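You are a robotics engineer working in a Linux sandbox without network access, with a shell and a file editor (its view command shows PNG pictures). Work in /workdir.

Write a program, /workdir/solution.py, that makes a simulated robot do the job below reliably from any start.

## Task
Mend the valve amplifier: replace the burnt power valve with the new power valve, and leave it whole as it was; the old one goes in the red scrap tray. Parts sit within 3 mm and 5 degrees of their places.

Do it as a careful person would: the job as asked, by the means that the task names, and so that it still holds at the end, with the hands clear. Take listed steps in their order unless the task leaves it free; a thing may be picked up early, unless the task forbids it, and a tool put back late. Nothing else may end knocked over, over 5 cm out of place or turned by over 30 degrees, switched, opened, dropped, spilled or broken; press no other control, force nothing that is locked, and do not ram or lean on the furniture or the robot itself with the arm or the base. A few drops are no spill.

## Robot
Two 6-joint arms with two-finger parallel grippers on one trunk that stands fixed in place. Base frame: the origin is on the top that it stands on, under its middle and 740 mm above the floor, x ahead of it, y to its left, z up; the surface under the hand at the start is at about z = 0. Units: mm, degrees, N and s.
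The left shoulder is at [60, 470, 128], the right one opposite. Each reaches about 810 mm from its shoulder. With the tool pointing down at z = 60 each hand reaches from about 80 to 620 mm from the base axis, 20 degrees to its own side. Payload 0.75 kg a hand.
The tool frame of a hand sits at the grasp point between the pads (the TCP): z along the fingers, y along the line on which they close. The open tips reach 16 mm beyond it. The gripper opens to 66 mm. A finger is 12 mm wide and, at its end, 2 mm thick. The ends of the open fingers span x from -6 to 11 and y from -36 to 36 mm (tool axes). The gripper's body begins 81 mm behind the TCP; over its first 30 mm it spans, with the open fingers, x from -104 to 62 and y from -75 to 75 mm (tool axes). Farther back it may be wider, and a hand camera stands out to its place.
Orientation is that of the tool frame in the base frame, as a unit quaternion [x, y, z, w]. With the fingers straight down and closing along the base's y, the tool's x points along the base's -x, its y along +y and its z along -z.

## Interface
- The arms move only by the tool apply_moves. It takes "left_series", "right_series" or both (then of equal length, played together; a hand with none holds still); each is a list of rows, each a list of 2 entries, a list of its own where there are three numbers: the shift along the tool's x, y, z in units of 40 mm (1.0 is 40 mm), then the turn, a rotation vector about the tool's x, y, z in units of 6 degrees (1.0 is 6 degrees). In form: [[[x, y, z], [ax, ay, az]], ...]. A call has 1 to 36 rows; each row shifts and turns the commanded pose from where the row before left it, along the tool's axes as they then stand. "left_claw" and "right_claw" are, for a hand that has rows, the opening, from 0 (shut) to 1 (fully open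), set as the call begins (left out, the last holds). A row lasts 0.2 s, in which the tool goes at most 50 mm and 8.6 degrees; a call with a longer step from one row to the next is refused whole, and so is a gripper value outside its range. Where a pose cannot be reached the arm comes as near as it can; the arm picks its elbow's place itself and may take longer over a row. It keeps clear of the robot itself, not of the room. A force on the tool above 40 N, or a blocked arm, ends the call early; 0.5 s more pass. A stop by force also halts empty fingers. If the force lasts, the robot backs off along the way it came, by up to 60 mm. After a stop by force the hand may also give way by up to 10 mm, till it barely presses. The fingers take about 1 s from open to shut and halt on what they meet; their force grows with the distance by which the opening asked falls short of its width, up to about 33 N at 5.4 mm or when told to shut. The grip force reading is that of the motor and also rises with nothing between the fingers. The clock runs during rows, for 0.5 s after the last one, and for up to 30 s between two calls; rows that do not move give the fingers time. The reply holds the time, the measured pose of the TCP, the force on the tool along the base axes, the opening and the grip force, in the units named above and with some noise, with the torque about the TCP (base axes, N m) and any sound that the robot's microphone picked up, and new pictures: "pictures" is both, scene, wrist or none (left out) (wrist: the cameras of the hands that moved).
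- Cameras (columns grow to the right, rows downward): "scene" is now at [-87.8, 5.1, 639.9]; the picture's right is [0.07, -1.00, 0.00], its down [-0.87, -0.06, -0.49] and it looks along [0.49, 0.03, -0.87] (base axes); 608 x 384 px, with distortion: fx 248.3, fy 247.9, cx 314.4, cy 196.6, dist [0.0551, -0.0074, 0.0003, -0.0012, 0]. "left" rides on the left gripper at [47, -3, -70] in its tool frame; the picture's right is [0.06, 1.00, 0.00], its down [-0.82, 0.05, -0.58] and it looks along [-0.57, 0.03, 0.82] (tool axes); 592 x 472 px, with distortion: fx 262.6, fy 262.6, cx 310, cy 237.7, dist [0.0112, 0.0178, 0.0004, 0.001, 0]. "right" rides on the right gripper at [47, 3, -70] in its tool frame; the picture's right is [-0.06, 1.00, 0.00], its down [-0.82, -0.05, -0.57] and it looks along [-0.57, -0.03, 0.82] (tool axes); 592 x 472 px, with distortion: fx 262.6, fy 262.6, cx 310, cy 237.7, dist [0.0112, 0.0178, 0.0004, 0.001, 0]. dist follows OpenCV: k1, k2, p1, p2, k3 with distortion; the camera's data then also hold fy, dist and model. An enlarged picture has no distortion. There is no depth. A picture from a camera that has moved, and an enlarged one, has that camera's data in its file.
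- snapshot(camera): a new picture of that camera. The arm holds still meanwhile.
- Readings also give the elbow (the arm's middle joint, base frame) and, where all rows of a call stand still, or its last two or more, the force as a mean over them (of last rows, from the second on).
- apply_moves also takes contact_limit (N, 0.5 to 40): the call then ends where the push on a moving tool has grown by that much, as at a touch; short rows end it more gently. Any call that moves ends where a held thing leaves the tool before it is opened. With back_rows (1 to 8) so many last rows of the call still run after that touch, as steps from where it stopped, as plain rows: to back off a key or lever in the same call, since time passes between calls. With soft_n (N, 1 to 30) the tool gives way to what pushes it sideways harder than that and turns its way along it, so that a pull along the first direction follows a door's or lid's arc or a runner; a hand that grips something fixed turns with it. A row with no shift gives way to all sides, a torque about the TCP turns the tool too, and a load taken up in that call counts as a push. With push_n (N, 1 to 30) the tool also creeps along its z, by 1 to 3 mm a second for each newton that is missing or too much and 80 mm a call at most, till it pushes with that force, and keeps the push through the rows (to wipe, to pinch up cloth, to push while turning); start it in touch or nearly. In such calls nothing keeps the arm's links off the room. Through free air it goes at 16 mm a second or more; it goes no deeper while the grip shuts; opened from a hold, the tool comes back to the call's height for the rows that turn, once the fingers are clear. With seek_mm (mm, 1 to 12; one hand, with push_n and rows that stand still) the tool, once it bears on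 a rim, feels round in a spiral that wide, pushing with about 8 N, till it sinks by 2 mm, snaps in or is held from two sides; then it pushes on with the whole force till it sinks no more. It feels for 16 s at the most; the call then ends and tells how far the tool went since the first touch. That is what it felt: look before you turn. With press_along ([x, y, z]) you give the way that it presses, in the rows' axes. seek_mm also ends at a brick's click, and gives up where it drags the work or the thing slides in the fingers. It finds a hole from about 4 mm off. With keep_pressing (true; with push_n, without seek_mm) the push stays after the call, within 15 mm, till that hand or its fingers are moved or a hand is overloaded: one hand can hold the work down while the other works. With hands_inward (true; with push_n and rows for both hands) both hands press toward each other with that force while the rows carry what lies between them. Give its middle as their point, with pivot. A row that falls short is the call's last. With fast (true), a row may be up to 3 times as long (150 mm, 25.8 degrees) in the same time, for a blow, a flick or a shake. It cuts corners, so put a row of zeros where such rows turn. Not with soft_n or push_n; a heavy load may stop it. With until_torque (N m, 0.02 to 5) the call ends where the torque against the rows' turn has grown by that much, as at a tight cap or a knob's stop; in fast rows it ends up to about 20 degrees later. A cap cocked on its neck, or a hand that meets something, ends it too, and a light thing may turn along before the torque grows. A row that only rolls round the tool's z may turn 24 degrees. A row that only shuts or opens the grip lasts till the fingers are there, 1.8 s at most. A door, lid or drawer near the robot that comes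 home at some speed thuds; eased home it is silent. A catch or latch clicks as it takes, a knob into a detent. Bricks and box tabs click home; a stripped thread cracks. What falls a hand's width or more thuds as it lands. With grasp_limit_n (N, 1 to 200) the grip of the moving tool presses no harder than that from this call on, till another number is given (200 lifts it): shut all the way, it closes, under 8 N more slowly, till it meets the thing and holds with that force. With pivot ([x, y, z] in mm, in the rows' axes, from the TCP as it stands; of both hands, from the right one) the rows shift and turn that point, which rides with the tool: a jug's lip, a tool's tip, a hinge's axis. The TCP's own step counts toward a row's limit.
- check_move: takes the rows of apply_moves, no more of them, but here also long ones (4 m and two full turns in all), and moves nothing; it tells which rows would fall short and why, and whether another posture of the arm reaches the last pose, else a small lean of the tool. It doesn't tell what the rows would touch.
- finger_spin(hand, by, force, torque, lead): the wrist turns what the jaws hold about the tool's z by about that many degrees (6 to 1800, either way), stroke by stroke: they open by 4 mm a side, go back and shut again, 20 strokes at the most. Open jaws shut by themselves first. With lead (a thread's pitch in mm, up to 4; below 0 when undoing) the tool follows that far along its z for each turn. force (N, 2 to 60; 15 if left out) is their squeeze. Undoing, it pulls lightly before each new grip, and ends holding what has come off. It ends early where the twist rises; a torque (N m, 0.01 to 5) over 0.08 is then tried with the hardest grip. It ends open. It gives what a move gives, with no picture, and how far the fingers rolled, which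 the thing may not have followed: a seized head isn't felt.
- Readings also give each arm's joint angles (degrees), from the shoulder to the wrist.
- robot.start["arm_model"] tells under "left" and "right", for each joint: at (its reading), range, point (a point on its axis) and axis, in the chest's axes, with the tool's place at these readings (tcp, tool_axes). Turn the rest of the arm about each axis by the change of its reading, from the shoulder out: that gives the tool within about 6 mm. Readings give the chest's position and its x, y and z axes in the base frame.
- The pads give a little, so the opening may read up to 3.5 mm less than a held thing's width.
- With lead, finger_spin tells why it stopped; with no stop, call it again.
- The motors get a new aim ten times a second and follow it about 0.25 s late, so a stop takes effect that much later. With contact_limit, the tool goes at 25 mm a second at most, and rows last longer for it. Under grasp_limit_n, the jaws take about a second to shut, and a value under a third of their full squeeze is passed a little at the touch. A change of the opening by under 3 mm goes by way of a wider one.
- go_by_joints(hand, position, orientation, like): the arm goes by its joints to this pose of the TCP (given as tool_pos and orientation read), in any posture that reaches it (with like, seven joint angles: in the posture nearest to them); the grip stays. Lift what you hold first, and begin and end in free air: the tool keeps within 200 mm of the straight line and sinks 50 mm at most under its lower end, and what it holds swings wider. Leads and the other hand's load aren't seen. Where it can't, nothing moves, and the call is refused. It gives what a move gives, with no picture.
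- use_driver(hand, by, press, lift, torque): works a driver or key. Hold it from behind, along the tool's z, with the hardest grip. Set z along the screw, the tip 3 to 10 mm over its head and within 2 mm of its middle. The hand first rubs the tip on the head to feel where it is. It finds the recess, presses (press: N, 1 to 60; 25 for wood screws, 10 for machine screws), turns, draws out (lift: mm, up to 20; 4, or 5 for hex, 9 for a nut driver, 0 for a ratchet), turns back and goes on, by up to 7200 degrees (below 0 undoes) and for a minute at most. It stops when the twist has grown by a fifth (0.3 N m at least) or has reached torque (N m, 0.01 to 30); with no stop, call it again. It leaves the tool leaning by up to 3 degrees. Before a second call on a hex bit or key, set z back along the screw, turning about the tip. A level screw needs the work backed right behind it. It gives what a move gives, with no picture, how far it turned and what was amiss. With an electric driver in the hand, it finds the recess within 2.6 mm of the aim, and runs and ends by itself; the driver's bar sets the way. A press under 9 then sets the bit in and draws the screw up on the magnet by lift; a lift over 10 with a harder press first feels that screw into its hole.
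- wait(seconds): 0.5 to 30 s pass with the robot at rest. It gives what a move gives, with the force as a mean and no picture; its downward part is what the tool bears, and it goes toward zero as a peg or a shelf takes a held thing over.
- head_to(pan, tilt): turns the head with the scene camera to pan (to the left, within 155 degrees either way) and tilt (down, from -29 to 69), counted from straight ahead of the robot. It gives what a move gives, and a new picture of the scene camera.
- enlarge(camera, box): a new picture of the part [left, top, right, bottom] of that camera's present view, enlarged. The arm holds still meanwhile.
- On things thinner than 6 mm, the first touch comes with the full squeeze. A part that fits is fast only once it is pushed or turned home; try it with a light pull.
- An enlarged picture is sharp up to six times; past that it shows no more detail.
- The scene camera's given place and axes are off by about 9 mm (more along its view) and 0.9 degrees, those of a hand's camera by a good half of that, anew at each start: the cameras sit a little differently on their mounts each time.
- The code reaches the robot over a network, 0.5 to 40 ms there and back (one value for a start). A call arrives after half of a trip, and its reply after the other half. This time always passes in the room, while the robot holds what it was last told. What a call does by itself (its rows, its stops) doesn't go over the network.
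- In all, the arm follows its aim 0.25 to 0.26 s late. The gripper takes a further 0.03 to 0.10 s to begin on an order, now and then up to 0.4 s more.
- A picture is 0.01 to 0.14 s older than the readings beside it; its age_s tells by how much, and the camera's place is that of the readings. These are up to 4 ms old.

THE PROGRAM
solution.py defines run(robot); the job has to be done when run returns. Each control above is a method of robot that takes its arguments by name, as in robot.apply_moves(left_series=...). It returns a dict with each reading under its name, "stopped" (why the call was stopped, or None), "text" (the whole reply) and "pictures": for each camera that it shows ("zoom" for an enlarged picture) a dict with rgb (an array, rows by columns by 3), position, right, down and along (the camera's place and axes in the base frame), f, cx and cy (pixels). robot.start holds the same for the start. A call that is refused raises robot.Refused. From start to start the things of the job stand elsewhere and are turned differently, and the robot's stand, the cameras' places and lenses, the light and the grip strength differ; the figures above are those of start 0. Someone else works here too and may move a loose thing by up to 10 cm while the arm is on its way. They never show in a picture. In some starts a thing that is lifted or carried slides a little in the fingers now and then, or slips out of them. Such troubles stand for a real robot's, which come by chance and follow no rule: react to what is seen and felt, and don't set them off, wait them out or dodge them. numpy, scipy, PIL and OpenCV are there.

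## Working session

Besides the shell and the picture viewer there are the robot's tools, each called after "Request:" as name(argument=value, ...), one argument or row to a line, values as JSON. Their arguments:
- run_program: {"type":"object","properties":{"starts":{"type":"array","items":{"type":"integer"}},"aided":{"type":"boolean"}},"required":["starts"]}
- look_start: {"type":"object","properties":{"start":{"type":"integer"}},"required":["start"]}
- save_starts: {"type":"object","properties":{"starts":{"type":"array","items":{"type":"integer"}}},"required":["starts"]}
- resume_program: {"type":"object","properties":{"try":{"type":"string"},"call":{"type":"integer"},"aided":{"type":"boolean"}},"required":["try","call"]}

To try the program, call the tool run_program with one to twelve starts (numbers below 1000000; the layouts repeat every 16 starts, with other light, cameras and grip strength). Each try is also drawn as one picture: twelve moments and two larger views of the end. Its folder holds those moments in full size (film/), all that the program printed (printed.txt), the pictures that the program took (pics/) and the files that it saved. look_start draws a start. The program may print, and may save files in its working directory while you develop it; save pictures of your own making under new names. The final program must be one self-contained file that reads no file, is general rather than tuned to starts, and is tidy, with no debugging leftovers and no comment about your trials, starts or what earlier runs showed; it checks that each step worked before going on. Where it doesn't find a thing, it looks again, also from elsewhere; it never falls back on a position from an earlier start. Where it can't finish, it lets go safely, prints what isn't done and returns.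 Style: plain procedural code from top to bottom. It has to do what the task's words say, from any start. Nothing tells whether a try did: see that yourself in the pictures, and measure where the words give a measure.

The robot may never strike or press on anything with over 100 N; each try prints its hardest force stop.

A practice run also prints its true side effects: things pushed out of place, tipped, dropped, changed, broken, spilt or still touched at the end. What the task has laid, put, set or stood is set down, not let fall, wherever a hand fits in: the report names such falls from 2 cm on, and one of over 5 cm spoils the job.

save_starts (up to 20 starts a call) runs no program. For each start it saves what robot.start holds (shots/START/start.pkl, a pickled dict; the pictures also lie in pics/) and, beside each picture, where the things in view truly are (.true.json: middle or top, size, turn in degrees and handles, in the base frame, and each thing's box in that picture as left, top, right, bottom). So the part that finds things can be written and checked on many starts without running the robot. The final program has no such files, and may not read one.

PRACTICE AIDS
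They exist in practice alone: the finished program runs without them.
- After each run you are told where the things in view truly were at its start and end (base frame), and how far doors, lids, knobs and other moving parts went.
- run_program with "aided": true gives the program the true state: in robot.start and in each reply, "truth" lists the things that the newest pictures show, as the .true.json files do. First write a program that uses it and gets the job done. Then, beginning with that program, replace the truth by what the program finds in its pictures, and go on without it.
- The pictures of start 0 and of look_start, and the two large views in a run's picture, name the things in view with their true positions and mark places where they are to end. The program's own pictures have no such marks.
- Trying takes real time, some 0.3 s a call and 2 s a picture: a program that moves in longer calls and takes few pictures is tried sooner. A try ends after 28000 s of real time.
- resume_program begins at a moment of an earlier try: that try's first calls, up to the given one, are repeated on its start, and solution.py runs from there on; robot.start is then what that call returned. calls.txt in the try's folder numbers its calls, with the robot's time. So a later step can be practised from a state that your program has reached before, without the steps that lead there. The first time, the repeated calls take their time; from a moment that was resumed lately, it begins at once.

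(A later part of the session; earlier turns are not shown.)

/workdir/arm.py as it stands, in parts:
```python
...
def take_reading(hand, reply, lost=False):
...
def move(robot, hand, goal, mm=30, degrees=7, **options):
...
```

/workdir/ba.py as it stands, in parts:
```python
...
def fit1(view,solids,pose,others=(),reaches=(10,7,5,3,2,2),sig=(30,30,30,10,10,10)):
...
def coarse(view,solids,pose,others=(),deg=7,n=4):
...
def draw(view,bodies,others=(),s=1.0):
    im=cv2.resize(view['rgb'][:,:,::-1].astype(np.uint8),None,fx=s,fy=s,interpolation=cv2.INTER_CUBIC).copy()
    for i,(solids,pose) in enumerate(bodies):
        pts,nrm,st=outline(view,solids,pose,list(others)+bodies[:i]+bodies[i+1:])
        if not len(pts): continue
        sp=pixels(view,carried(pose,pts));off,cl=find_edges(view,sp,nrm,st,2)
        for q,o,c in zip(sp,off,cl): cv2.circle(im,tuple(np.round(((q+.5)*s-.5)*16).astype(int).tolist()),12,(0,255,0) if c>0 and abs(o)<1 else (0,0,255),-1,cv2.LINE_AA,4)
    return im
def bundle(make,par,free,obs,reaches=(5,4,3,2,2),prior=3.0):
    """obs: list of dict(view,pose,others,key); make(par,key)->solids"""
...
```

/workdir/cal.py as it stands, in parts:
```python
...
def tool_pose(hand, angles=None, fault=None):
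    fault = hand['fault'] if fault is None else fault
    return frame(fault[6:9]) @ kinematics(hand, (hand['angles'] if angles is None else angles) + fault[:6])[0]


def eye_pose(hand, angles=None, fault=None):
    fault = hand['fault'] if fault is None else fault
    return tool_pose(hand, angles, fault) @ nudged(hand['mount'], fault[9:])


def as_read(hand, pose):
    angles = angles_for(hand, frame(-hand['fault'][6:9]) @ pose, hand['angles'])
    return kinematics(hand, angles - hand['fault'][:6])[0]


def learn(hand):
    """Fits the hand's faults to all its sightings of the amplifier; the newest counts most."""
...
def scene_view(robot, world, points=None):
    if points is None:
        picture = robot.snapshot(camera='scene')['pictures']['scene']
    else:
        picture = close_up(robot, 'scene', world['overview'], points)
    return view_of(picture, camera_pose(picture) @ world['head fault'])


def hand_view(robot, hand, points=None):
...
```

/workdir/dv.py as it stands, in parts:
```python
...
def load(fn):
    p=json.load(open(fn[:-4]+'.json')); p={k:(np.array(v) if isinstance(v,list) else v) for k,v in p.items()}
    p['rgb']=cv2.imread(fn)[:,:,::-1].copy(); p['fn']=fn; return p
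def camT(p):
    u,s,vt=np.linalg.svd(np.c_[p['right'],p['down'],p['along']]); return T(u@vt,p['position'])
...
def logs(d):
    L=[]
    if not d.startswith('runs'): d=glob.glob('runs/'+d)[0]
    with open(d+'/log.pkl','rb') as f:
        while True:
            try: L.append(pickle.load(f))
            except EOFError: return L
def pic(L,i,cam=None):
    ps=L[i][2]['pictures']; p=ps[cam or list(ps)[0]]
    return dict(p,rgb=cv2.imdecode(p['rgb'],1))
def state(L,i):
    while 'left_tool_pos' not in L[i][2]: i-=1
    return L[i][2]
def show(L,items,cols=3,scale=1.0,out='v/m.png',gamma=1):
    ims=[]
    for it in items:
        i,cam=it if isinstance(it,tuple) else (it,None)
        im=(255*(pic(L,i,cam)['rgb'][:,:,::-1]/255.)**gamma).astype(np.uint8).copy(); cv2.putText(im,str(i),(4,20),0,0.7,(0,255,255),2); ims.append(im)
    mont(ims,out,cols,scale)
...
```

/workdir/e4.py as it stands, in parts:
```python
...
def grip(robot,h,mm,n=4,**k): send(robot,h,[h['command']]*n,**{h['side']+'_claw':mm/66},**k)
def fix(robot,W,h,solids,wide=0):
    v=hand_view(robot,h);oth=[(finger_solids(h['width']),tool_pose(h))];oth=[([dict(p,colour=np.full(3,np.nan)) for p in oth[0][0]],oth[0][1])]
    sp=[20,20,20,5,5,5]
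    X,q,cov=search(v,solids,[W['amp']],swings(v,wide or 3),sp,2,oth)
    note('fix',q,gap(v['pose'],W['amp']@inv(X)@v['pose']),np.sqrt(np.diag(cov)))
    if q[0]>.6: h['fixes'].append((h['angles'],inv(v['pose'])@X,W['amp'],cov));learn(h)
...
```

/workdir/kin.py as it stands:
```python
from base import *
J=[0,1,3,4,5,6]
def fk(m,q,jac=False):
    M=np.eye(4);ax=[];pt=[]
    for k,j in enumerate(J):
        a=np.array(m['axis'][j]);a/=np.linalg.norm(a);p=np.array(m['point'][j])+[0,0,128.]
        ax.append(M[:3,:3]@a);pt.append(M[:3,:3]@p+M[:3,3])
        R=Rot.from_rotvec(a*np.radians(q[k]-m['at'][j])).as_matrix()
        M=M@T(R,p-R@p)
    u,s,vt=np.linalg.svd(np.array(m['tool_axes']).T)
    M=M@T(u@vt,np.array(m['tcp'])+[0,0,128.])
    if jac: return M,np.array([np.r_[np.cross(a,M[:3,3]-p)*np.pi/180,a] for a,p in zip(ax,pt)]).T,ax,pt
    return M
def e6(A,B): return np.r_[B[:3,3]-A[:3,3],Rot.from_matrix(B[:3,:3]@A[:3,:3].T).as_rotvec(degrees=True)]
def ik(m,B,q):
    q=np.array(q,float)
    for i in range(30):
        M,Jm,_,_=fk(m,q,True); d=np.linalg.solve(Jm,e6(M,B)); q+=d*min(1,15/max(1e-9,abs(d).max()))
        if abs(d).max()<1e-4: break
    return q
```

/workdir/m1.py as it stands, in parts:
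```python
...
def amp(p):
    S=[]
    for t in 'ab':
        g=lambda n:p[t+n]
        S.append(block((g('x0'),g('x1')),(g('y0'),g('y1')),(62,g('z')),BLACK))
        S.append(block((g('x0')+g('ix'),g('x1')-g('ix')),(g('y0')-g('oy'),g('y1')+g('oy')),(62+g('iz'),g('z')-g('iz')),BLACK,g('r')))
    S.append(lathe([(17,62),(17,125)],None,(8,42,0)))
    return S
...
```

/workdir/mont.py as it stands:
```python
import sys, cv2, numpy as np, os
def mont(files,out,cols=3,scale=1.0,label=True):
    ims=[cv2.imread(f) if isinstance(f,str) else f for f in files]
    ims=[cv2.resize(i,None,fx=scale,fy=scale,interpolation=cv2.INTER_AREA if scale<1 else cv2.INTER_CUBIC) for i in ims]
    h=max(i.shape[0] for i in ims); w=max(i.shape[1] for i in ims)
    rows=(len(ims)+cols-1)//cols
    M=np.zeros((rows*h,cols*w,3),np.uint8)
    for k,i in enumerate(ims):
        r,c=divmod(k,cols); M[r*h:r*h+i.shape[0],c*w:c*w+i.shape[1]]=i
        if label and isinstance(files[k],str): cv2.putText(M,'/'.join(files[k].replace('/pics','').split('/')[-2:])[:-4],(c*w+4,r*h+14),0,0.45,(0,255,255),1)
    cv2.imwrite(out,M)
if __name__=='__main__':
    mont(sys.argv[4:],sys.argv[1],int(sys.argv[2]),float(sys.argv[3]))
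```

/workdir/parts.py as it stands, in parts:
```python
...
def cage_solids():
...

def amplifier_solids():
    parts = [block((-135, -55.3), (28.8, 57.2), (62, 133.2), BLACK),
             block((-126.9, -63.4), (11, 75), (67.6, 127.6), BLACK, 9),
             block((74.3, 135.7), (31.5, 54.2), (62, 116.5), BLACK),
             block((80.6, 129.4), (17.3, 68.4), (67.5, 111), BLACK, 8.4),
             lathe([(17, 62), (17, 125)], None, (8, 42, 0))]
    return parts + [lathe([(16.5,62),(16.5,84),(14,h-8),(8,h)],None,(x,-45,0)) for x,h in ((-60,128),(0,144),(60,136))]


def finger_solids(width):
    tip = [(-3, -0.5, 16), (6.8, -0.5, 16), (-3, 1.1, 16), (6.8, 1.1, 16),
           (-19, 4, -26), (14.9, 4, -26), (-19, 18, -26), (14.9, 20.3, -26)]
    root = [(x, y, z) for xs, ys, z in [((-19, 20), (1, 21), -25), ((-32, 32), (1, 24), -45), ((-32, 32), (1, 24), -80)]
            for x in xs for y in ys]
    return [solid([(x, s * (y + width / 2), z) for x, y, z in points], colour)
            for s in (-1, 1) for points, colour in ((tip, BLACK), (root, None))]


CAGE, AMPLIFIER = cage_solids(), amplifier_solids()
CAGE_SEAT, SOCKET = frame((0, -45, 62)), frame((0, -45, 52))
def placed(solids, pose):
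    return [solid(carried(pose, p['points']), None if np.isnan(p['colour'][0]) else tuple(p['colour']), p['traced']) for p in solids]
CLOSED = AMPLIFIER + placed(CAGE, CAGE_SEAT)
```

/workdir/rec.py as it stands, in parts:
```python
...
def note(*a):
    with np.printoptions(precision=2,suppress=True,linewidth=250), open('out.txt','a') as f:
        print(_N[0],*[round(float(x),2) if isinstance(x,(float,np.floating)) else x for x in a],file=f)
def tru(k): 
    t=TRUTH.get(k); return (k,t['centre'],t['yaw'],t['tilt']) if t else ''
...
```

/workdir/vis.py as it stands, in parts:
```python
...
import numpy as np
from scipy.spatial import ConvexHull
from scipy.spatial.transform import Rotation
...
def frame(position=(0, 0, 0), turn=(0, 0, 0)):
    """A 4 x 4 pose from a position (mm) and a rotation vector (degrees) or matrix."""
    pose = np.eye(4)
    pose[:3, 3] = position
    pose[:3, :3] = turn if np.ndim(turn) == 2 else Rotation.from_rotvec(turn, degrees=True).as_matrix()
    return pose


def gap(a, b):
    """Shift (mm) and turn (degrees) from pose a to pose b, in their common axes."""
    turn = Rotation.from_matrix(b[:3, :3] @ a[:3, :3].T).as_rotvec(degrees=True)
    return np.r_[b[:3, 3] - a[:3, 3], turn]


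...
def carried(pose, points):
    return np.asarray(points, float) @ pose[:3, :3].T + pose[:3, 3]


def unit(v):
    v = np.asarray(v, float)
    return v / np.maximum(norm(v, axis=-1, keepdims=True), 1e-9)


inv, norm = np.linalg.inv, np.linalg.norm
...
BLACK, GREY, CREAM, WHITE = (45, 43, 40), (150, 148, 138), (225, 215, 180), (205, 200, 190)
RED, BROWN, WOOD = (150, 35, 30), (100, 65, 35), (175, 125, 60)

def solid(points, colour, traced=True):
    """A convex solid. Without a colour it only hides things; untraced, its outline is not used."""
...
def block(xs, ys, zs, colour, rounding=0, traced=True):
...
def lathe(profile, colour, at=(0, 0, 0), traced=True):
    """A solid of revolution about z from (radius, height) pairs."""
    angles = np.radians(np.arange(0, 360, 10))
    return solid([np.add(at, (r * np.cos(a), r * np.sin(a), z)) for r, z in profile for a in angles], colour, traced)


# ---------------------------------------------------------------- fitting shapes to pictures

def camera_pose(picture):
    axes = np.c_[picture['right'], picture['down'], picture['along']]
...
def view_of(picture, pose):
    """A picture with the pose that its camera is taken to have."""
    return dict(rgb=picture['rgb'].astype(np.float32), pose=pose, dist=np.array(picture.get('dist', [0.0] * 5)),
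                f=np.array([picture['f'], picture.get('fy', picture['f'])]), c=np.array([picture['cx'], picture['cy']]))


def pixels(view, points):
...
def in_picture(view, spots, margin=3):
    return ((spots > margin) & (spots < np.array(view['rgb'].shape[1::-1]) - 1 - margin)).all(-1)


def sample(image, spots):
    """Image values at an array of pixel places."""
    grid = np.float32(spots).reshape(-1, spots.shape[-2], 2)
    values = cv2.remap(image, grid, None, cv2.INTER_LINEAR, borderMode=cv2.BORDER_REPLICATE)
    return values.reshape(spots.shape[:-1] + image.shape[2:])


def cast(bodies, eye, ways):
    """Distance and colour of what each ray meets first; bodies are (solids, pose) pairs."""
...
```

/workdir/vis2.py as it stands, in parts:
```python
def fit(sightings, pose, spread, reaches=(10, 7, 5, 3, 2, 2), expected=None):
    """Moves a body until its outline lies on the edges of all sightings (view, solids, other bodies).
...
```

```bash
cd /workdir; python3 -c "
from dv import *
L=logs('006*');show(L,[27,51,64,87,93,52,74,94,95],3,1)"
```

```text
(no output)
```

View /workdir/v/m.png

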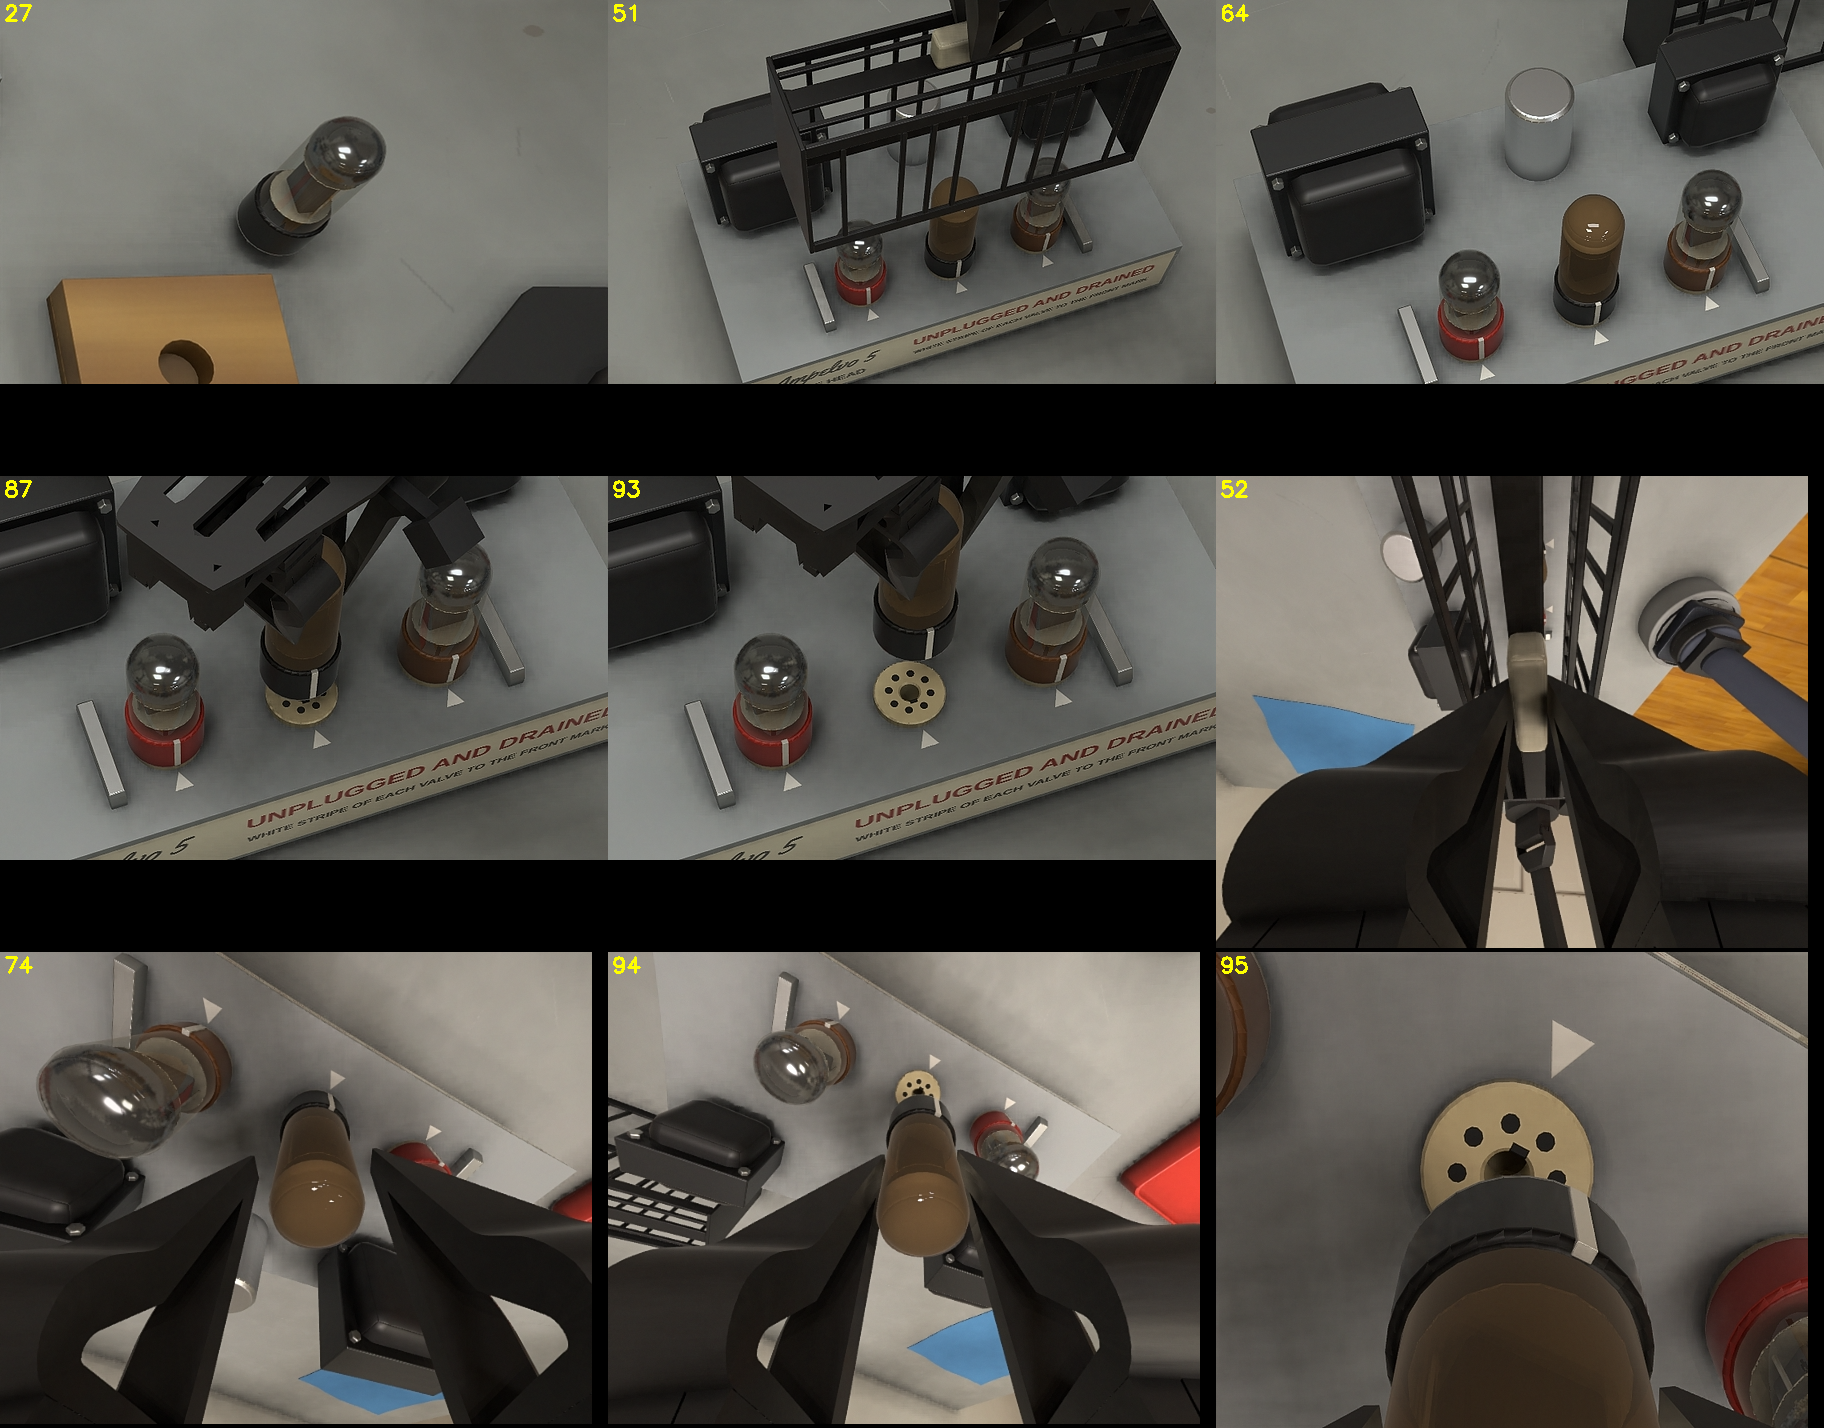

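```bash
cd /workdir; cat vis.py vis2.py parts.py arm.py cal.py > lib.py; cat > m4.py <<'EOF'
from ba import *
import lib
L=logs('006*');H,W=pickle.load(open('runs/006_start8/state.pkl','rb'));A=W['amp'];R=H['right']
def V(i):
    p=pic(L,i)
    if L[i][1].get('camera')=='scene': v=view_of(p,camT(p)@W['head fault'])
    lib.take_reading(R,state(L,i))
    if L[i][1].get('camera')!='scene': v=view_of(p,lib.eye_pose(R))
    F=[dict(q,colour=np.full(3,np.nan)) for q in lib.finger_solids(R['width'])]+[block((-35,65),(-78,78),(-130,-60),None)]*(L[i][1].get('camera')=='scene')
    return v,[(F,lib.tool_pose(R))]
DOME=(75,72,66)
P=dict(rb=16,z0=14,z1=32,rg=14,hd=14,sw=1.3,so=16.3,si=14,sz=32.2,ms=3.5,m0=21,m1=27,sr=15,sh=66,pr=8.7,ph=1.5,vx=60,vy=-45,h0=76,h1=92,h2=84,
 ax0=-135.02, ax1=-55.31, ay0=28.84, ay1=57.21, az=133.19, aix=8.14, aoy=17.79, aiz=5.57, ar=8.97, bx0=74.26, bx1=135.72, by0=31.53, by1=54.21, bz=116.49, bix=6.36, boy=14.22, biz=5.47, br=8.44,lx=146,l0=8,l1=58)
import m1
def valve(p,base,glass,dome,h,at):
    x,y,z=at
    return [lathe([(p['rb'],p['z0']),(p['rb'],p['z1']-1),(p['rb']-1,p['z1'])],base,at),lathe([(p['rg'],p['z1']),(p['rg'],h-p['hd'])],glass,at),
      lathe([(p['rg']*np.cos(a),h-p['hd']*(1-np.sin(a))) for a in np.radians([0,15,30,45,60,75,88])],dome,at),
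      block((x-p['sw'],x+p['sw']),(y-p['so'],y-p['si']),(z+p['z0'],z+p['sz']),WHITE)]
def make(p,key):
    S=m1.amp(p)+[block((-150,150),(-85,85),(0,62),GREY,traced=False),block((-p['lx'],p['lx']),(-85.3,-85),(p['l0'],p['l1']),CREAM)];y=p['vy']
    S+=valve(p,RED,None,DOME,p['h0'],(-p['vx'],y,52))+valve(p,BROWN,None,DOME,p['h2'],(p['vx'],y,52))
    S+=[block((85*s,92*s),(-70,-20),(62,72),None) for s in(-1,1)]
    S+=[solid([(x+a,y-b,z) for a,b in((0,p['m0']),(p['ms'],p['m1']),(-p['ms'],p['m1'])) for z in(62,62.2)],WHITE) for x in(-p['vx'],0,p['vx'])]
    if key in('in','closed'): S+=valve(p,BLACK,BROWN,BROWN,p['h1'],(0,y,52))
    else: S+=[lathe([(p['sr'],62),(p['sr'],p['sh'])],(190,175,120),(0,y,0))]+[lathe([(p['ph'],p['sh']),(p['ph'],p['sh']+.1)],BLACK,(p['pr']*np.cos(a),y+p['pr']*np.sin(a),0)) for a in np.radians(np.arange(22.5,360,45))]
    if key=='closed': S+=CG
    return S
CG=lib.placed(lib.CAGE,lib.CAGE_SEAT)
if __name__=='__main__':
    obs=[];PC=frame((449,-168,0),(0,0,-71));HV=[lathe([(18,-20),(18,62)],None)]
    for key,I in (('closed',(12,21,23,25)),('in',(64,67,70,74)),('out',(89,93,94,95))):
        for i in I:
            v,oth=V(i)
            if key!='closed': oth.append(([block((-97,97),(-30,30),(0,100),None)],PC))
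            if key=='out': oth.append((HV,oth[0][1]))
            X,q=fit1(v,make(P,key),A,oth,(30,20,10,5,3) if i==95 else (6,4,3),[3,3,3,.7,.7,.7]);obs.append(dict(view=v,pose=X,others=oth,key=key,sig=[3,3,3,.5,.5,.5]))
    for o in pickle.load(open('m1.pkl','rb'))[1][:9]: obs.append(dict(o,key='closed'))
    par=bundle(make,P,[k for k in P if k not in('si',)],obs,(6,4,3,2,2))
    mont([draw(o['view'],[(make(par,o['key']),o['pose'])],o['others']) for o in [obs[i] for i in (4,7,9,11)]],'v/m.png',2,1)
EOF
time python3 m4.py
```

```text
Traceback (most recent call last):
  File "/workdir/m4.py", line 34, in <module>
    v,oth=V(i)
          ~^^^
  File "/workdir/m4.py", line 5, in V
    p=pic(L,i)
  File "/workdir/dv.py", line 45, in pic
    ps=L[i][2]['pictures']; p=ps[cam or list(ps)[0]]
                                        ~~~~~~~~^^^
IndexError: list index out of range

real	0m1.718s
user	0m1.687s
sys	0m0.141s
```

```bash
cd /workdir; sed -i 's/(89,93,94,95)/(90,93,94,95)/' m4.py; time python3 m4.py
```

```text
q [0.97 0.94 0.96 0.96 0.94 0.96 0.93 0.82 0.95 0.95 0.93 0.86 0.98 0.98 0.95 0.98 0.93 0.96 0.94 0.96 0.94] med 0.13
rb=15.87, z0=14.15, z1=34.54(±1.0), rg=14.01, hd=14.61(±1.1), sw=1.37(±1.4), so=15.75(±0.5), sz=33.28(±2.8), ms=3.93, m0=16.90, m1=24.78, sr=15.00(±3.0), sh=66.00(±0.4), pr=8.74, ph=1.60, vx=60.05, vy=-45.17, h0=78.78(±0.7), h1=95.86(±0.6), h2=87.03(±0.6), ax0=-134.85, ax1=-55.27, ay0=28.85, ay1=57.04, az=133.64, aix=8.27(±0.3), aoy=17.68, aiz=6.00(±0.4), ar=8.37(±0.6), bx0=74.36, bx1=135.74, by0=31.47, by1=54.26, bz=116.46(±0.4), bix=6.31(±0.5), boy=14.31(±0.3), biz=5.65(±0.6), br=8.48(±1.0), lx=146.47, l0=10.71, l1=56.73
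real	0m34.907s
user	0m40.251s
sys	0m0.514s
```

View /workdir/v/m.png

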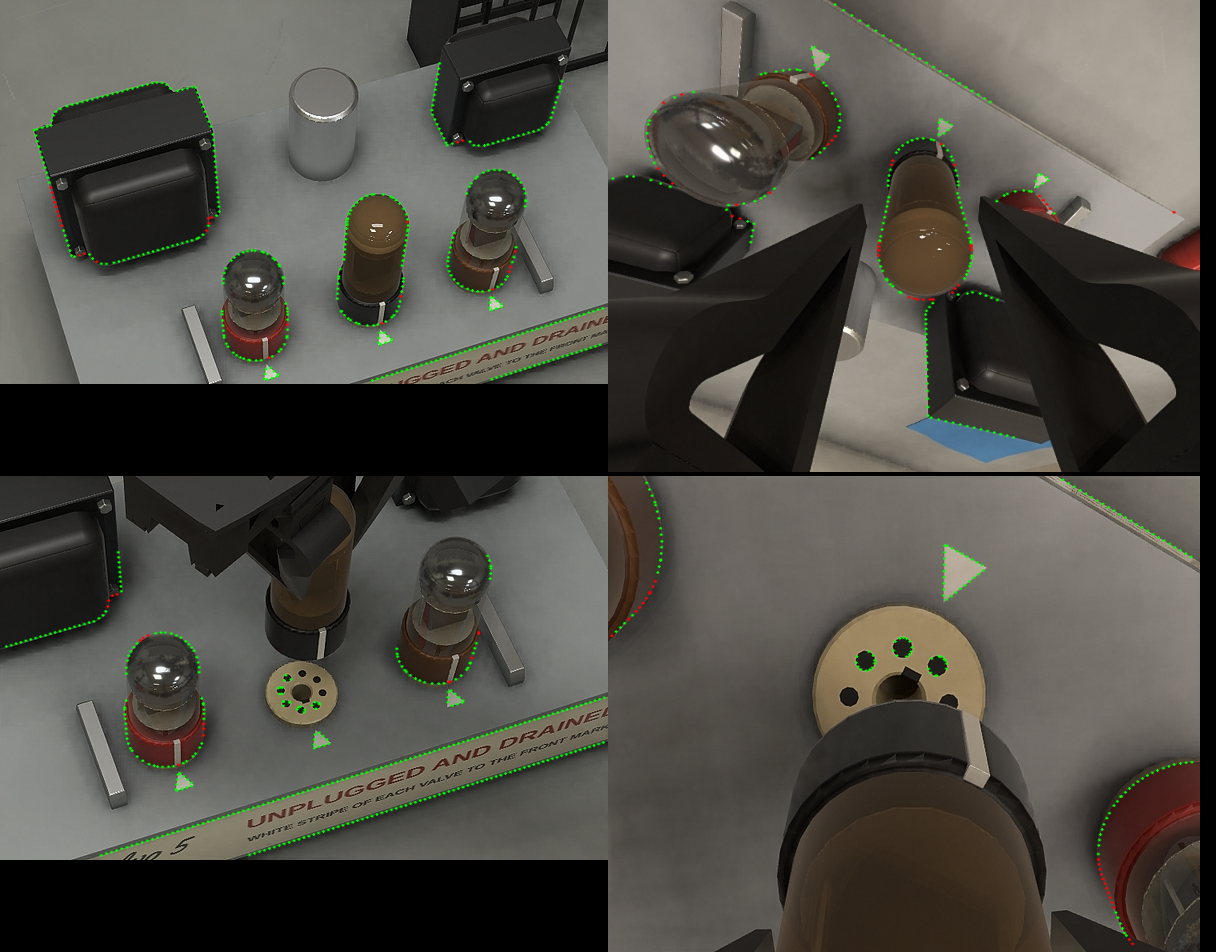

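```bash
cd /workdir; python3 - <<'EOF'
s=open('parts.py').read()
a=s.index('def amplifier_solids'); b=s.index('def finger_solids')
s=s[:a]+'''def valve_solids(height, base, glass, dome):
    """From the tip of the spigot up; the white stripe faces -y."""
    cap = [(14 * np.cos(a), height - 14.5 * (1 - np.sin(a))) for a in np.radians([0, 15, 30, 45, 60, 75, 88])]
    return [lathe([(15.95, 14.1), (15.95, 33.2), (15, 34.2)], base), lathe([(14, 34.2), cap[0]], glass),
            lathe(cap, dome), lathe([(4.5, 0), (10, 3), (10, 14)], None)]


def amplifier_solids():
    parts = [block((-150, 150), (-85, 85), (0, 62), GREY, traced=False),
             block((-146.5, 146.5), (-85.3, -85), (10.7, 56.7), CREAM),
             block((-134.9, -55.3), (28.8, 57.1), (62, 133.6), BLACK),
             block((-126.6, -63.5), (11.2, 74.7), (68, 127.6), BLACK, 8.4),
             block((74.3, 135.7), (31.5, 54.3), (62, 116.5), BLACK),
             block((80.7, 129.4), (17.2, 68.6), (67.6, 110.8), BLACK, 8.4),
             lathe([(18, 62), (18, 128)], None, (8, 42, 0))]
    parts += [block((84 * s, 93 * s), (-71, -19), (62, 72), None) for s in (-1, 1)]
    parts += [solid([(x + dx, y, z) for dx, y in ((0, -62), (3.9, -69.9), (-3.9, -69.9)) for z in (62, 62.2)], WHITE)
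              for x in (-60, 0, 60)]
    parts += placed(valve_solids(78.8, RED, None, MIRROR), frame((-60, -45.1, 52)))
    return parts + placed(valve_solids(87, BROWN, None, MIRROR), frame((60, -45.1, 52)))


def socket_solids():
    holes = [lathe([(1.6, 14), (1.6, 14.1)], BLACK, (8.74 * np.cos(a), 8.74 * np.sin(a), 0))
             for a in np.radians(np.arange(22.5, 360, 45))]
    return [lathe([(15, 10), (15, 14)], CREAM)] + holes


'''+s[b:s.index('CAGE, AMPLIFIER =')]+'''CAGE_SEAT, SOCKET = frame((0, -45, 62)), frame((0, -45.1, 52))
CAGE, AMPLIFIER = cage_solids(), amplifier_solids()
OLD_VALVE, NEW_VALVE = valve_solids(95.9, BLACK, BROWN, BROWN), valve_solids(95, BLACK, None, MIRROR)
EMPTY = AMPLIFIER + placed(socket_solids(), SOCKET)
CLOSED = AMPLIFIER + placed(CAGE, CAGE_SEAT) + placed(OLD_VALVE, SOCKET)
'''
open('parts.py','w').write(s)
s=open('vis.py').read()
s=s.replace("RED, BROWN, WOOD = (150, 35, 30), (100, 65, 35), (175, 125, 60)","RED, BROWN, WOOD, MIRROR = (150, 35, 30), (100, 65, 35), (175, 125, 60), (75, 72, 66)")
s=s.replace('''

# ---------------------------------------------------------------- fitting shapes''','''

def placed(solids, pose):
    return [dict(solid(carried(pose, part['points']), None), colour=part['colour'], traced=part['traced'])
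            for part in solids]


def masked(solids):
    return [dict(part, colour=np.full(3, np.nan), traced=False) for part in solids]


# ---------------------------------------------------------------- fitting shapes''')
open('vis.py','w').write(s)
EOF
cat vis.py vis2.py parts.py arm.py cal.py > lib.py; cat > m5.py <<'EOF'
from ba import *
import lib,m4
def make(p,key):
    if key=='tray':
        return [solid([(np.sign(np.cos(a))*(p['x']-p['r'])+(p['r']-i)*np.cos(a),np.sign(np.sin(a))*(p['y']-p['r'])+(p['r']-i)*np.sin(a),z) for a in np.radians([q+k for q in(0,90,180,270) for k in(.01,22.5,45,67.5,89.99)]) for i,z in((0,p['h']),(p['i'],0))],RED)]
    return [block((-p['hx'],p['hx']),(-p['hy'],p['hy']),(0,23),WOOD),lathe([(p['hr'],23),(p['hr'],23.1)],(80,50,20))]
P=dict(x=75,y=60,r=12,h=30,i=4,hx=45,hy=40,hr=12)
obs=[];sig=[8,8,.05,.01,.01,3]
def add(v,key,X): 
    X,q=fit1(v,make(P,key),X,(),(20,12,8,5,3),sig);obs.append(dict(view=v,pose=X,key=key,sig=sig))
add(m4.V(28)[0],'holder',frame((120,-265,0),(0,0,-88)));add(m4.V(29)[0],'tray',frame((69,250,0),(0,0,-78)))
for s,A,h,t in ((12,(255,8,-90),(166,-301,-66),(71,244,-72)),(14,(225,-24,-124),(146,-260,-85),(201,259,-89))):
    F=lambda a:frame((a[0],a[1],0),(0,0,a[2]))
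    p=load(f'runs/002_start{s}/pics/001_zoom.png');v=view_of(p,camT(p));X,q=coarse(v,lib.CLOSED,F(A),(),2);E=inv(v['pose'])@F(A)@inv(X)@v['pose']
    for n,k,a in ((6,'holder',h),(7,'tray',t)):
        p=load(f'runs/002_start{s}/pics/00{n}_zoom.png');add(view_of(p,camT(p)@E),k,F(a))
par=bundle(make,P,list(P),obs)
for o in obs: print(gap(np.eye(4),o['pose']))
EOF
python3 m5.py
cat > stripe.py <<'EOF'


def stripe_turn(view, pose, others):
    """How far the valve is turned from this pose by its white stripe (degrees), and how clearly the stripe shows."""
    turns = np.arange(0, 360, 0.5)
    ring = np.c_[np.sin(np.radians(turns)), -np.cos(np.radians(turns)), 0 * turns]
    levels = [(16.2, z) for z in (17, 20, 23, 26, 29, 32)] + [(15.5, 34.0)] * 2
    points = carried(pose, [ring * r + (0, 0, z) for r, z in levels])
    sight = (points - view['pose'][:3, 3]).reshape(-1, 3)
    depth = cast([(NEW_VALVE, pose), *others], view['pose'][:3, 3], unit(sight))[0]
    spots = pixels(view, points)
    shown = (depth > norm(sight, axis=1) - 0.1).reshape(len(levels), -1) & in_picture(view, spots)
    light = uniform_filter1d(sample(view['rgb'], spots).min(2), 7, mode='wrap')
    shown &= np.roll(shown, 18, 1) & np.roll(shown, -18, 1)
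    beside = np.maximum(np.roll(light, 18, 1), np.roll(light, -18, 1))
    ridge = (np.clip((light - beside) / (light + 10), 0, 1) * shown).sum(0)
    near = (np.argmax(ridge) + np.arange(-20, 21)) % len(turns)
    profile = (light[:, near] * shown[:, near[20], None]).sum(0)
    profile = np.clip((profile - profile.min()) / (np.ptp(profile) + 1e-6), 0.3, 0.7) - 0.3
    turn = turns[near[20]] + profile @ np.arange(-10, 10.1, 0.5) / (profile.sum() + 1e-6)
    return (turn + 180) % 360 - 180, ridge.max()
EOF
sed -i 's/^from scipy.spatial import ConvexHull/from scipy.ndimage import uniform_filter1d\nfrom scipy.spatial import ConvexHull/' vis.py
python3 - <<'EOF'
import pickle,base64
H,W=pickle.load(open('/workdir/runs/006_start8/state.pkl','rb'))
for h in H.values(): h['reply']=None
W['overview']['rgb']=None
s=open('/workdir/e4.py').read()
s=s[:s.index('def fix(')]+'''
import base64
def look(robot,W,h,held):
    A=W['amp'];F=masked(finger_solids(h['width']));Tl=tool_pose(h)
    v=hand_view(robot,h);oth=[(F,Tl),(masked(OLD_VALVE),Tl@held)]
    X,q,cov=fit([(v,EMPTY,oth)],A,[20,20,20,5,5,5],(6,4,3,2,2))
    h['fixes'].append((h['angles'],inv(v['pose'])@X,A,cov));learn(h);v['pose']=eye_pose(h);Tl=tool_pose(h)
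    s=scene_view(robot,W,carried(A,[0,-45,90])+50*np.r_[np.eye(3),-np.eye(3)]);B=[(F+[block((-35,65),(-78,78),(-130,-60),None)],Tl)]
    X,q2,_=fit([(s,EMPTY,oth+B)],A,[.5,.5,.5,.05,.05,.05],(4,3,2));s['pose']=A@inv(X)@s['pose']
    V,q3,cov=fit([(v,OLD_VALVE,[(F,Tl),(EMPTY,A)]),(s,OLD_VALVE,B+[(EMPTY,A)])],Tl@held,[3,3,3,3,3,.01],(8,5,3,2,2))
    a,c=stripe_turn(s,V,B);a2,c2=stripe_turn(v,V,[(F,Tl)]);V=V@frame(turn=(0,0,a))
    note('look',np.r_[q,q2,q3],np.array([a2-a,c,c2]),'valve',gap(SOCKET,inv(A)@V),tru('burnt')[1:],h['force'])
    return inv(Tl)@V
def run(robot):
    H,W=_pk.loads(base64.b64decode(STATE));A=W['amp'];R=H['right'];W['overview']['rgb']=np.zeros((384,608,3));R['fixes']=R['fixes'][:5]
    take_reading(R,robot.wait(seconds=.5))
    held=inv(tool_pose(R))@frame((223,-34.5,104),(0,0,-71))
    held=look(robot,W,R,held)
    def to(B,n=1,**k):
        for i in range(n):
            move(robot,R,as_read(R,A@SOCKET@B@inv(held)),**k)
            if norm(gap(A@SOCKET@B,tool_pose(R)@held)[:2])<.4: break
    for dx,dy,yaw in [(0,0,0),(1.5,0,0),(0,3,0),(0,0,8),(0,0,20),(-5,0,0)]:
        note('TEST',dx,dy,yaw)
        to(frame((dx,dy,20),(0,0,yaw)),1,mm=8);to(frame((dx,dy,17),(0,0,yaw)),4,mm=8);held=look(robot,W,R,held)
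        for z in (11,5,-1,-7,-14):
            to(frame((dx,dy,z),(0,0,yaw)),mm=3)
            if z in (11,-1,-14): look(robot,W,R,held)
        to(frame((dx,dy,24),(0,0,yaw)),mm=6);held=look(robot,W,R,held)
STATE=%r
'''%base64.b64encode(pickle.dumps((H,W)))
open('/workdir/e5.py','w').write(s)
EOF
cat vis.py vis2.py parts.py stripe.py arm.py cal.py e5.py rec.py > solution.py
```

```text
q [0.99 0.76 0.97 0.74 1.   0.73] med 0.15
x=74.45(±0.3), y=59.26(±0.4), r=11.51(±0.6), h=36.66(±1.6), i=5.21(±0.7), hx=44.82, hy=39.98, hr=11.32
[ 120.38 -264.45    0.     -0.     -0.    -88.16]
[ 68.64 246.58  -0.01  -0.    -0.   -78.66]
[ 164.56 -301.02   -0.     -0.      0.    -66.25]
[ 68.89 241.12   0.    -0.     0.   -72.37]
[ 146.53 -261.01   -0.     -0.     -0.    -84.59]
[196.44 254.92   0.01   0.    -0.   -88.29]
```

Request:
resume_program(
  try="runs/006_start8",
  call=95,
  aided=true,
)

```text
start 8: the program ran to its end; ended at 272 s after 129 calls; force stops 0; side effects: va burnt is still touched; picture: runs/007_start8/film.png
truly, at the start (base frame, mm): grey valve amplifier middle [264.0, -23.0, 67.0], turned -71.0 degrees; red driver valve middle [202.0, 19.0, 90.0], turned -71.0 degrees; new power valve middle [190.0, -319.0, 46.0], turned 6.0 degrees; brown rectifier valve middle [241.0, -94.0, 94.0], turned -71.0 degrees; black valve cage middle [222.0, -38.0, 118.0], turned -71.0 degrees; burnt power valve middle [222.0, -38.0, 98.0], turned -71.0 degrees; red scrap tray top [69.0, 250.0, 4.0], turned -78.0 degrees; wooden valve holder middle [120.0, -265.0, 12.0], turned -88.0 degrees; red scrap tray middle [69.0, 250.0, 15.0], turned -78.0 degrees
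truly, at the end (base frame, mm): grey valve amplifier middle [264.0, -23.0, 67.0], turned -71.0 degrees; red driver valve middle [202.0, 19.0, 90.0], turned -71.0 degrees; new power valve middle [190.0, -319.0, 46.0], turned 6.0 degrees; brown rectifier valve middle [241.0, -94.0, 94.0], turned -71.0 degrees; black valve cage middle [448.0, -169.0, 56.0], turned -71.0 degrees; burnt power valve middle [212.0, -44.0, 134.0], turned -72.0 degrees; red scrap tray top [69.0, 250.0, 4.0], turned -78.0 degrees; wooden valve holder middle [120.0, -265.0, 12.0], turned -88.0 degrees; blue polishing cloth middle [472.0, 438.0, 1.0], its own corners [[344.0, 569.0, 2.0], [339.0, 320.0, 1.0], [592.0, 312.0, 1.0], [596.0, 562.0, 1.0]], 100% lying open; red scrap tray middle [69.0, 250.0, 15.0], turned -78.0 degrees
```

```bash
cd /workdir; d=$(ls -d runs/* | tail -1); cat $d/out.txt | sed 's/  */ /g' | cut -c1-170
```

```text
3 look [0.94 0.92 0.95 0. ] [-0.91 0. 5.1 ] valve [-1.54 1.15 51.57 0.07 0.74 -0.28] ([222.0, -35.0, 150.0], -71.0, 1) [ 1.53 3.76 -0.1 ]
3 TEST 0 0 0
10 look [0.92 0.96 0.82 0. ] [-0.66 0. 5.11] valve [-0.18 1.52 16.12 -0.22 0.2 -0.04] ([223.0, -37.0, 115.0], -71.0, 2) [-1.4 -3.9 -3.2]
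13 look [0.9 0.96 0.71 0. ] [-0.36 0. 5. ] valve [-0.17 1.47 12.86 -0.03 0.23 -0.06] ([223.0, -37.0, 112.0], -71.0, 2) [-0.9 -0.9 -1.5]
17 look [0.9 0.96 0.76 0. ] [-0.45 0. 5.1 ] valve [-0.23 0.97 0.48 0.24 0.07 -0.04] ([222.0, -37.0, 99.0], -71.0, 2) [-1.3 -2.5 1. ]
18 ! apply_moves None ['heard: snap']
21 look [0.92 0.96 0.71 0. ] [-0.7 0. 5.29] valve [-0.11 0.81 -0.68 0.44 0.72 0.14] ([222.0, -38.0, 98.0], -71.0, 0) [-3.4 -9.5 19.2]
22 ! apply_moves None ['heard: pop']
24 look [0.9 0.96 0.68 0. ] [-0.41 0. 5.05] valve [ 0.06 0.19 3.43 -1.04 -1.11 0.05] ([222.0, -37.0, 103.0], -71.0, 1) [-0.4 -2.3 1.2]
24 TEST 1.5 0 0
31 look [0.92 0.96 0.78 0. ] [-0.56 0. 5.1 ] valve [ 1.84 2.25 14.9 0.9 0.85 0.06] ([223.0, -40.0, 114.0], -71.0, 1) [ 2.5 4.2 -0.8]
34 look [0.92 0.96 0.74 0. ] [-0.31 0. 5.05] valve [ 2.66 -0.29 12.51 -0.09 0.35 -0.04] ([222.0, -41.0, 112.0], -71.0, 0) [-1.3 -2.2 -1.1]
38 look [0.9 0.96 0.68 0. ] [-0.8 0. 4.93] valve [-0. 0.39 -0.53 0.23 0.76 0.04] ([221.0, -38.0, 99.0], -71.0, 0) [0. 0.9 0.2]
39 ! apply_moves None ['heard: snap']
42 look [0.9 0.96 0.62 0. ] [-0.7 0. 5.15] valve [-0.89 1.06 -1.06 0.65 1.33 0.22] ([222.0, -38.0, 98.0], -71.0, 0) [-3.5 -6.3 13.1]
43 ! apply_moves None ['heard: pop']
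45 look [0.9 0.96 0.55 0. ] [-0.72 0. 4.85] valve [ 1.17 -0.49 8.17 -0.56 -0.9 0.06] ([221.0, -39.0, 108.0], -71.0, 1) [-3.7 -4.9 -2.9]
45 TEST 0 3 0
52 look [0.92 0.94 0.75 0. ] [-0.62 0. 4.93] valve [ 0.95 4.24 16.7 1.06 0.94 -0.15] ([225.0, -39.0, 117.0], -71.0, 2) [ 0.7 -1. -3. ]
55 look [0.93 0.97 0.73 0. ] [-0.87 0. 5.02] valve [-2.42 2.36 14.24 0.28 0.85 0.1 ] ([222.0, -36.0, 114.0], -71.0, 1) [ 2.1 1.8 -0.9]
59 look [0.94 0.97 0.73 0. ] [-1.01 0. 4.99] valve [-3.51 3.55 12.02 0.55 1.52 0.22] ([223.0, -35.0, 112.0], -71.0, 1) [-1.2 1. 14.3]
63 look [0.81 0.96 0.16 0. ] [39.82 0. 0.86] valve [-1.77 1.24 -6.3 0.26 0.17 0.37] ([221.0, -37.0, 112.0], -72.0, 6) [-3.9 -4.7 30.9]
66 look [0.86 0.97 0.17 0. ] [-7.42 0. 0.98] valve [ 4.04 -5.53 -10.4 -2.5 -2.81 0.12] ([218.0, -41.0, 108.0], -72.0, 6) [-2.9 0.9 1.5]
66 TEST 0 0 8
73 look [0.86 0.93 0.29 0. ] [2.9 0. 2.69] valve [ 1.23 3.2 17.83 0.15 -0.07 7.98] ([223.0, -40.0, 136.0], -64.0, 10) [ 1.6 2.2 -0.3]
76 look [0.88 0.97 0.37 0. ] [-5.68 0. 0.38] valve [ 1.34 -2.65 10.05 -0.19 0.44 8.18] ([218.0, -40.0, 128.0], -64.0, 9) [-1.6 -1.1 -2.3]
80 look [0.79 0.97 0.3 0. ] [28.12 0. 1.75] valve [ 0.09 1.71 0.09 0.02 -0.3 8.08] ([221.0, -40.0, 118.0], -64.0, 10) [-2.4 -7.2 -2.1]
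84 look [0.79 0.97 0.27 0. ] [33.54 0. 1.25] valve [-1.92 1.84 -6.39 0.26 0.42 8.12] ([220.0, -38.0, 112.0], -64.0, 10) [-2.5 -3. 6.5]
87 look [0.85 0.94 0.24 0. ] [32.95 0. 1.67] valve [ 0.84 3.03 16.87 -0.5 -0.99 7.84] ([221.0, -40.0, 135.0], -64.0, 9) [ 0.9 -0.4 -0.5]
87 TEST 0 0 20
94 look [0.89 0.91 0.19 0. ] [-12.75 0. 1.65] valve [-1.37 3.05 17.79 -0.26 -0.16 20.1 ] ([221.0, -41.0, 135.0], -52.0, 10) [2.7 8.1 1.5]
97 look [0.87 0.91 0.23 0. ] [-10.93 0. 0.98] valve [ 3.32 0.37 9.18 -0.19 -0.4 20.08] ([219.0, -46.0, 127.0], -52.0, 10) [ 1.4 2.2 -1.4]
101 look [0.81 0.95 0.31 0. ] [-6.03 0. 1.18] valve [ 0.53 1.92 -0.3 0.36 -0.34 19.75] ([220.0, -44.0, 117.0], -52.0, 11) [1.1 0.8 0.2]
105 look [0.8 0.95 0.13 0. ] [-10.95 0. 1.79] valve [-0.19 1.61 -6.53 0.46 0.25 20. ] ([219.0, -43.0, 111.0], -52.0, 11) [2.4 4.4 8.3]
108 look [0.85 0.91 0.13 0. ] [-14.33 0. 2.65] valve [ 0.38 0.78 16.55 -0.6 -0.71 20.14] ([218.0, -43.0, 134.0], -52.0, 10) [ 0.4 0.7 -0.4]
108 TEST -5 0 0
115 look [0.87 0.97 0.24 0. ] [-9.29 0. 2.32] valve [-5.7 2.12 17.52 -0.51 -0.76 -0.05] ([214.0, -38.0, 134.0], -72.0, 11) [ 1. 4. -0.2]
118 look [0.88 0.97 0.36 0. ] [-14.6 0. 1.54] valve [-5.36 1.62 11. -1.67 0.14 0. ] ([213.0, -40.0, 126.0], -72.0, 11) [3.1 9. 0.8]
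122 look [0.89 0.97 0.4 0. ] [-13.47 0. 1.7 ] valve [-4.3 0.75 2.17 -1.46 -0.01 0.12] ([212.0, -42.0, 117.0], -72.0, 12) [-0.6 0.6 -1.9]
126 look [0.89 0.97 0.28 0. ] [-16.03 0. 1.32] valve [-7.43 2.95 -3.56 -1.03 1.48 0.08] ([213.0, -39.0, 111.0], -72.0, 13) [-0.6 1.9 7.5]
129 look [0.88 0.97 0.37 0. ] [-13.89 0. 1.64] valve [-0.97 -1.2 18.61 -2.33 -1.05 0.06] ([212.0, -44.0, 134.0], -72.0, 10) [-3.4 -8.7 -2.1]
```

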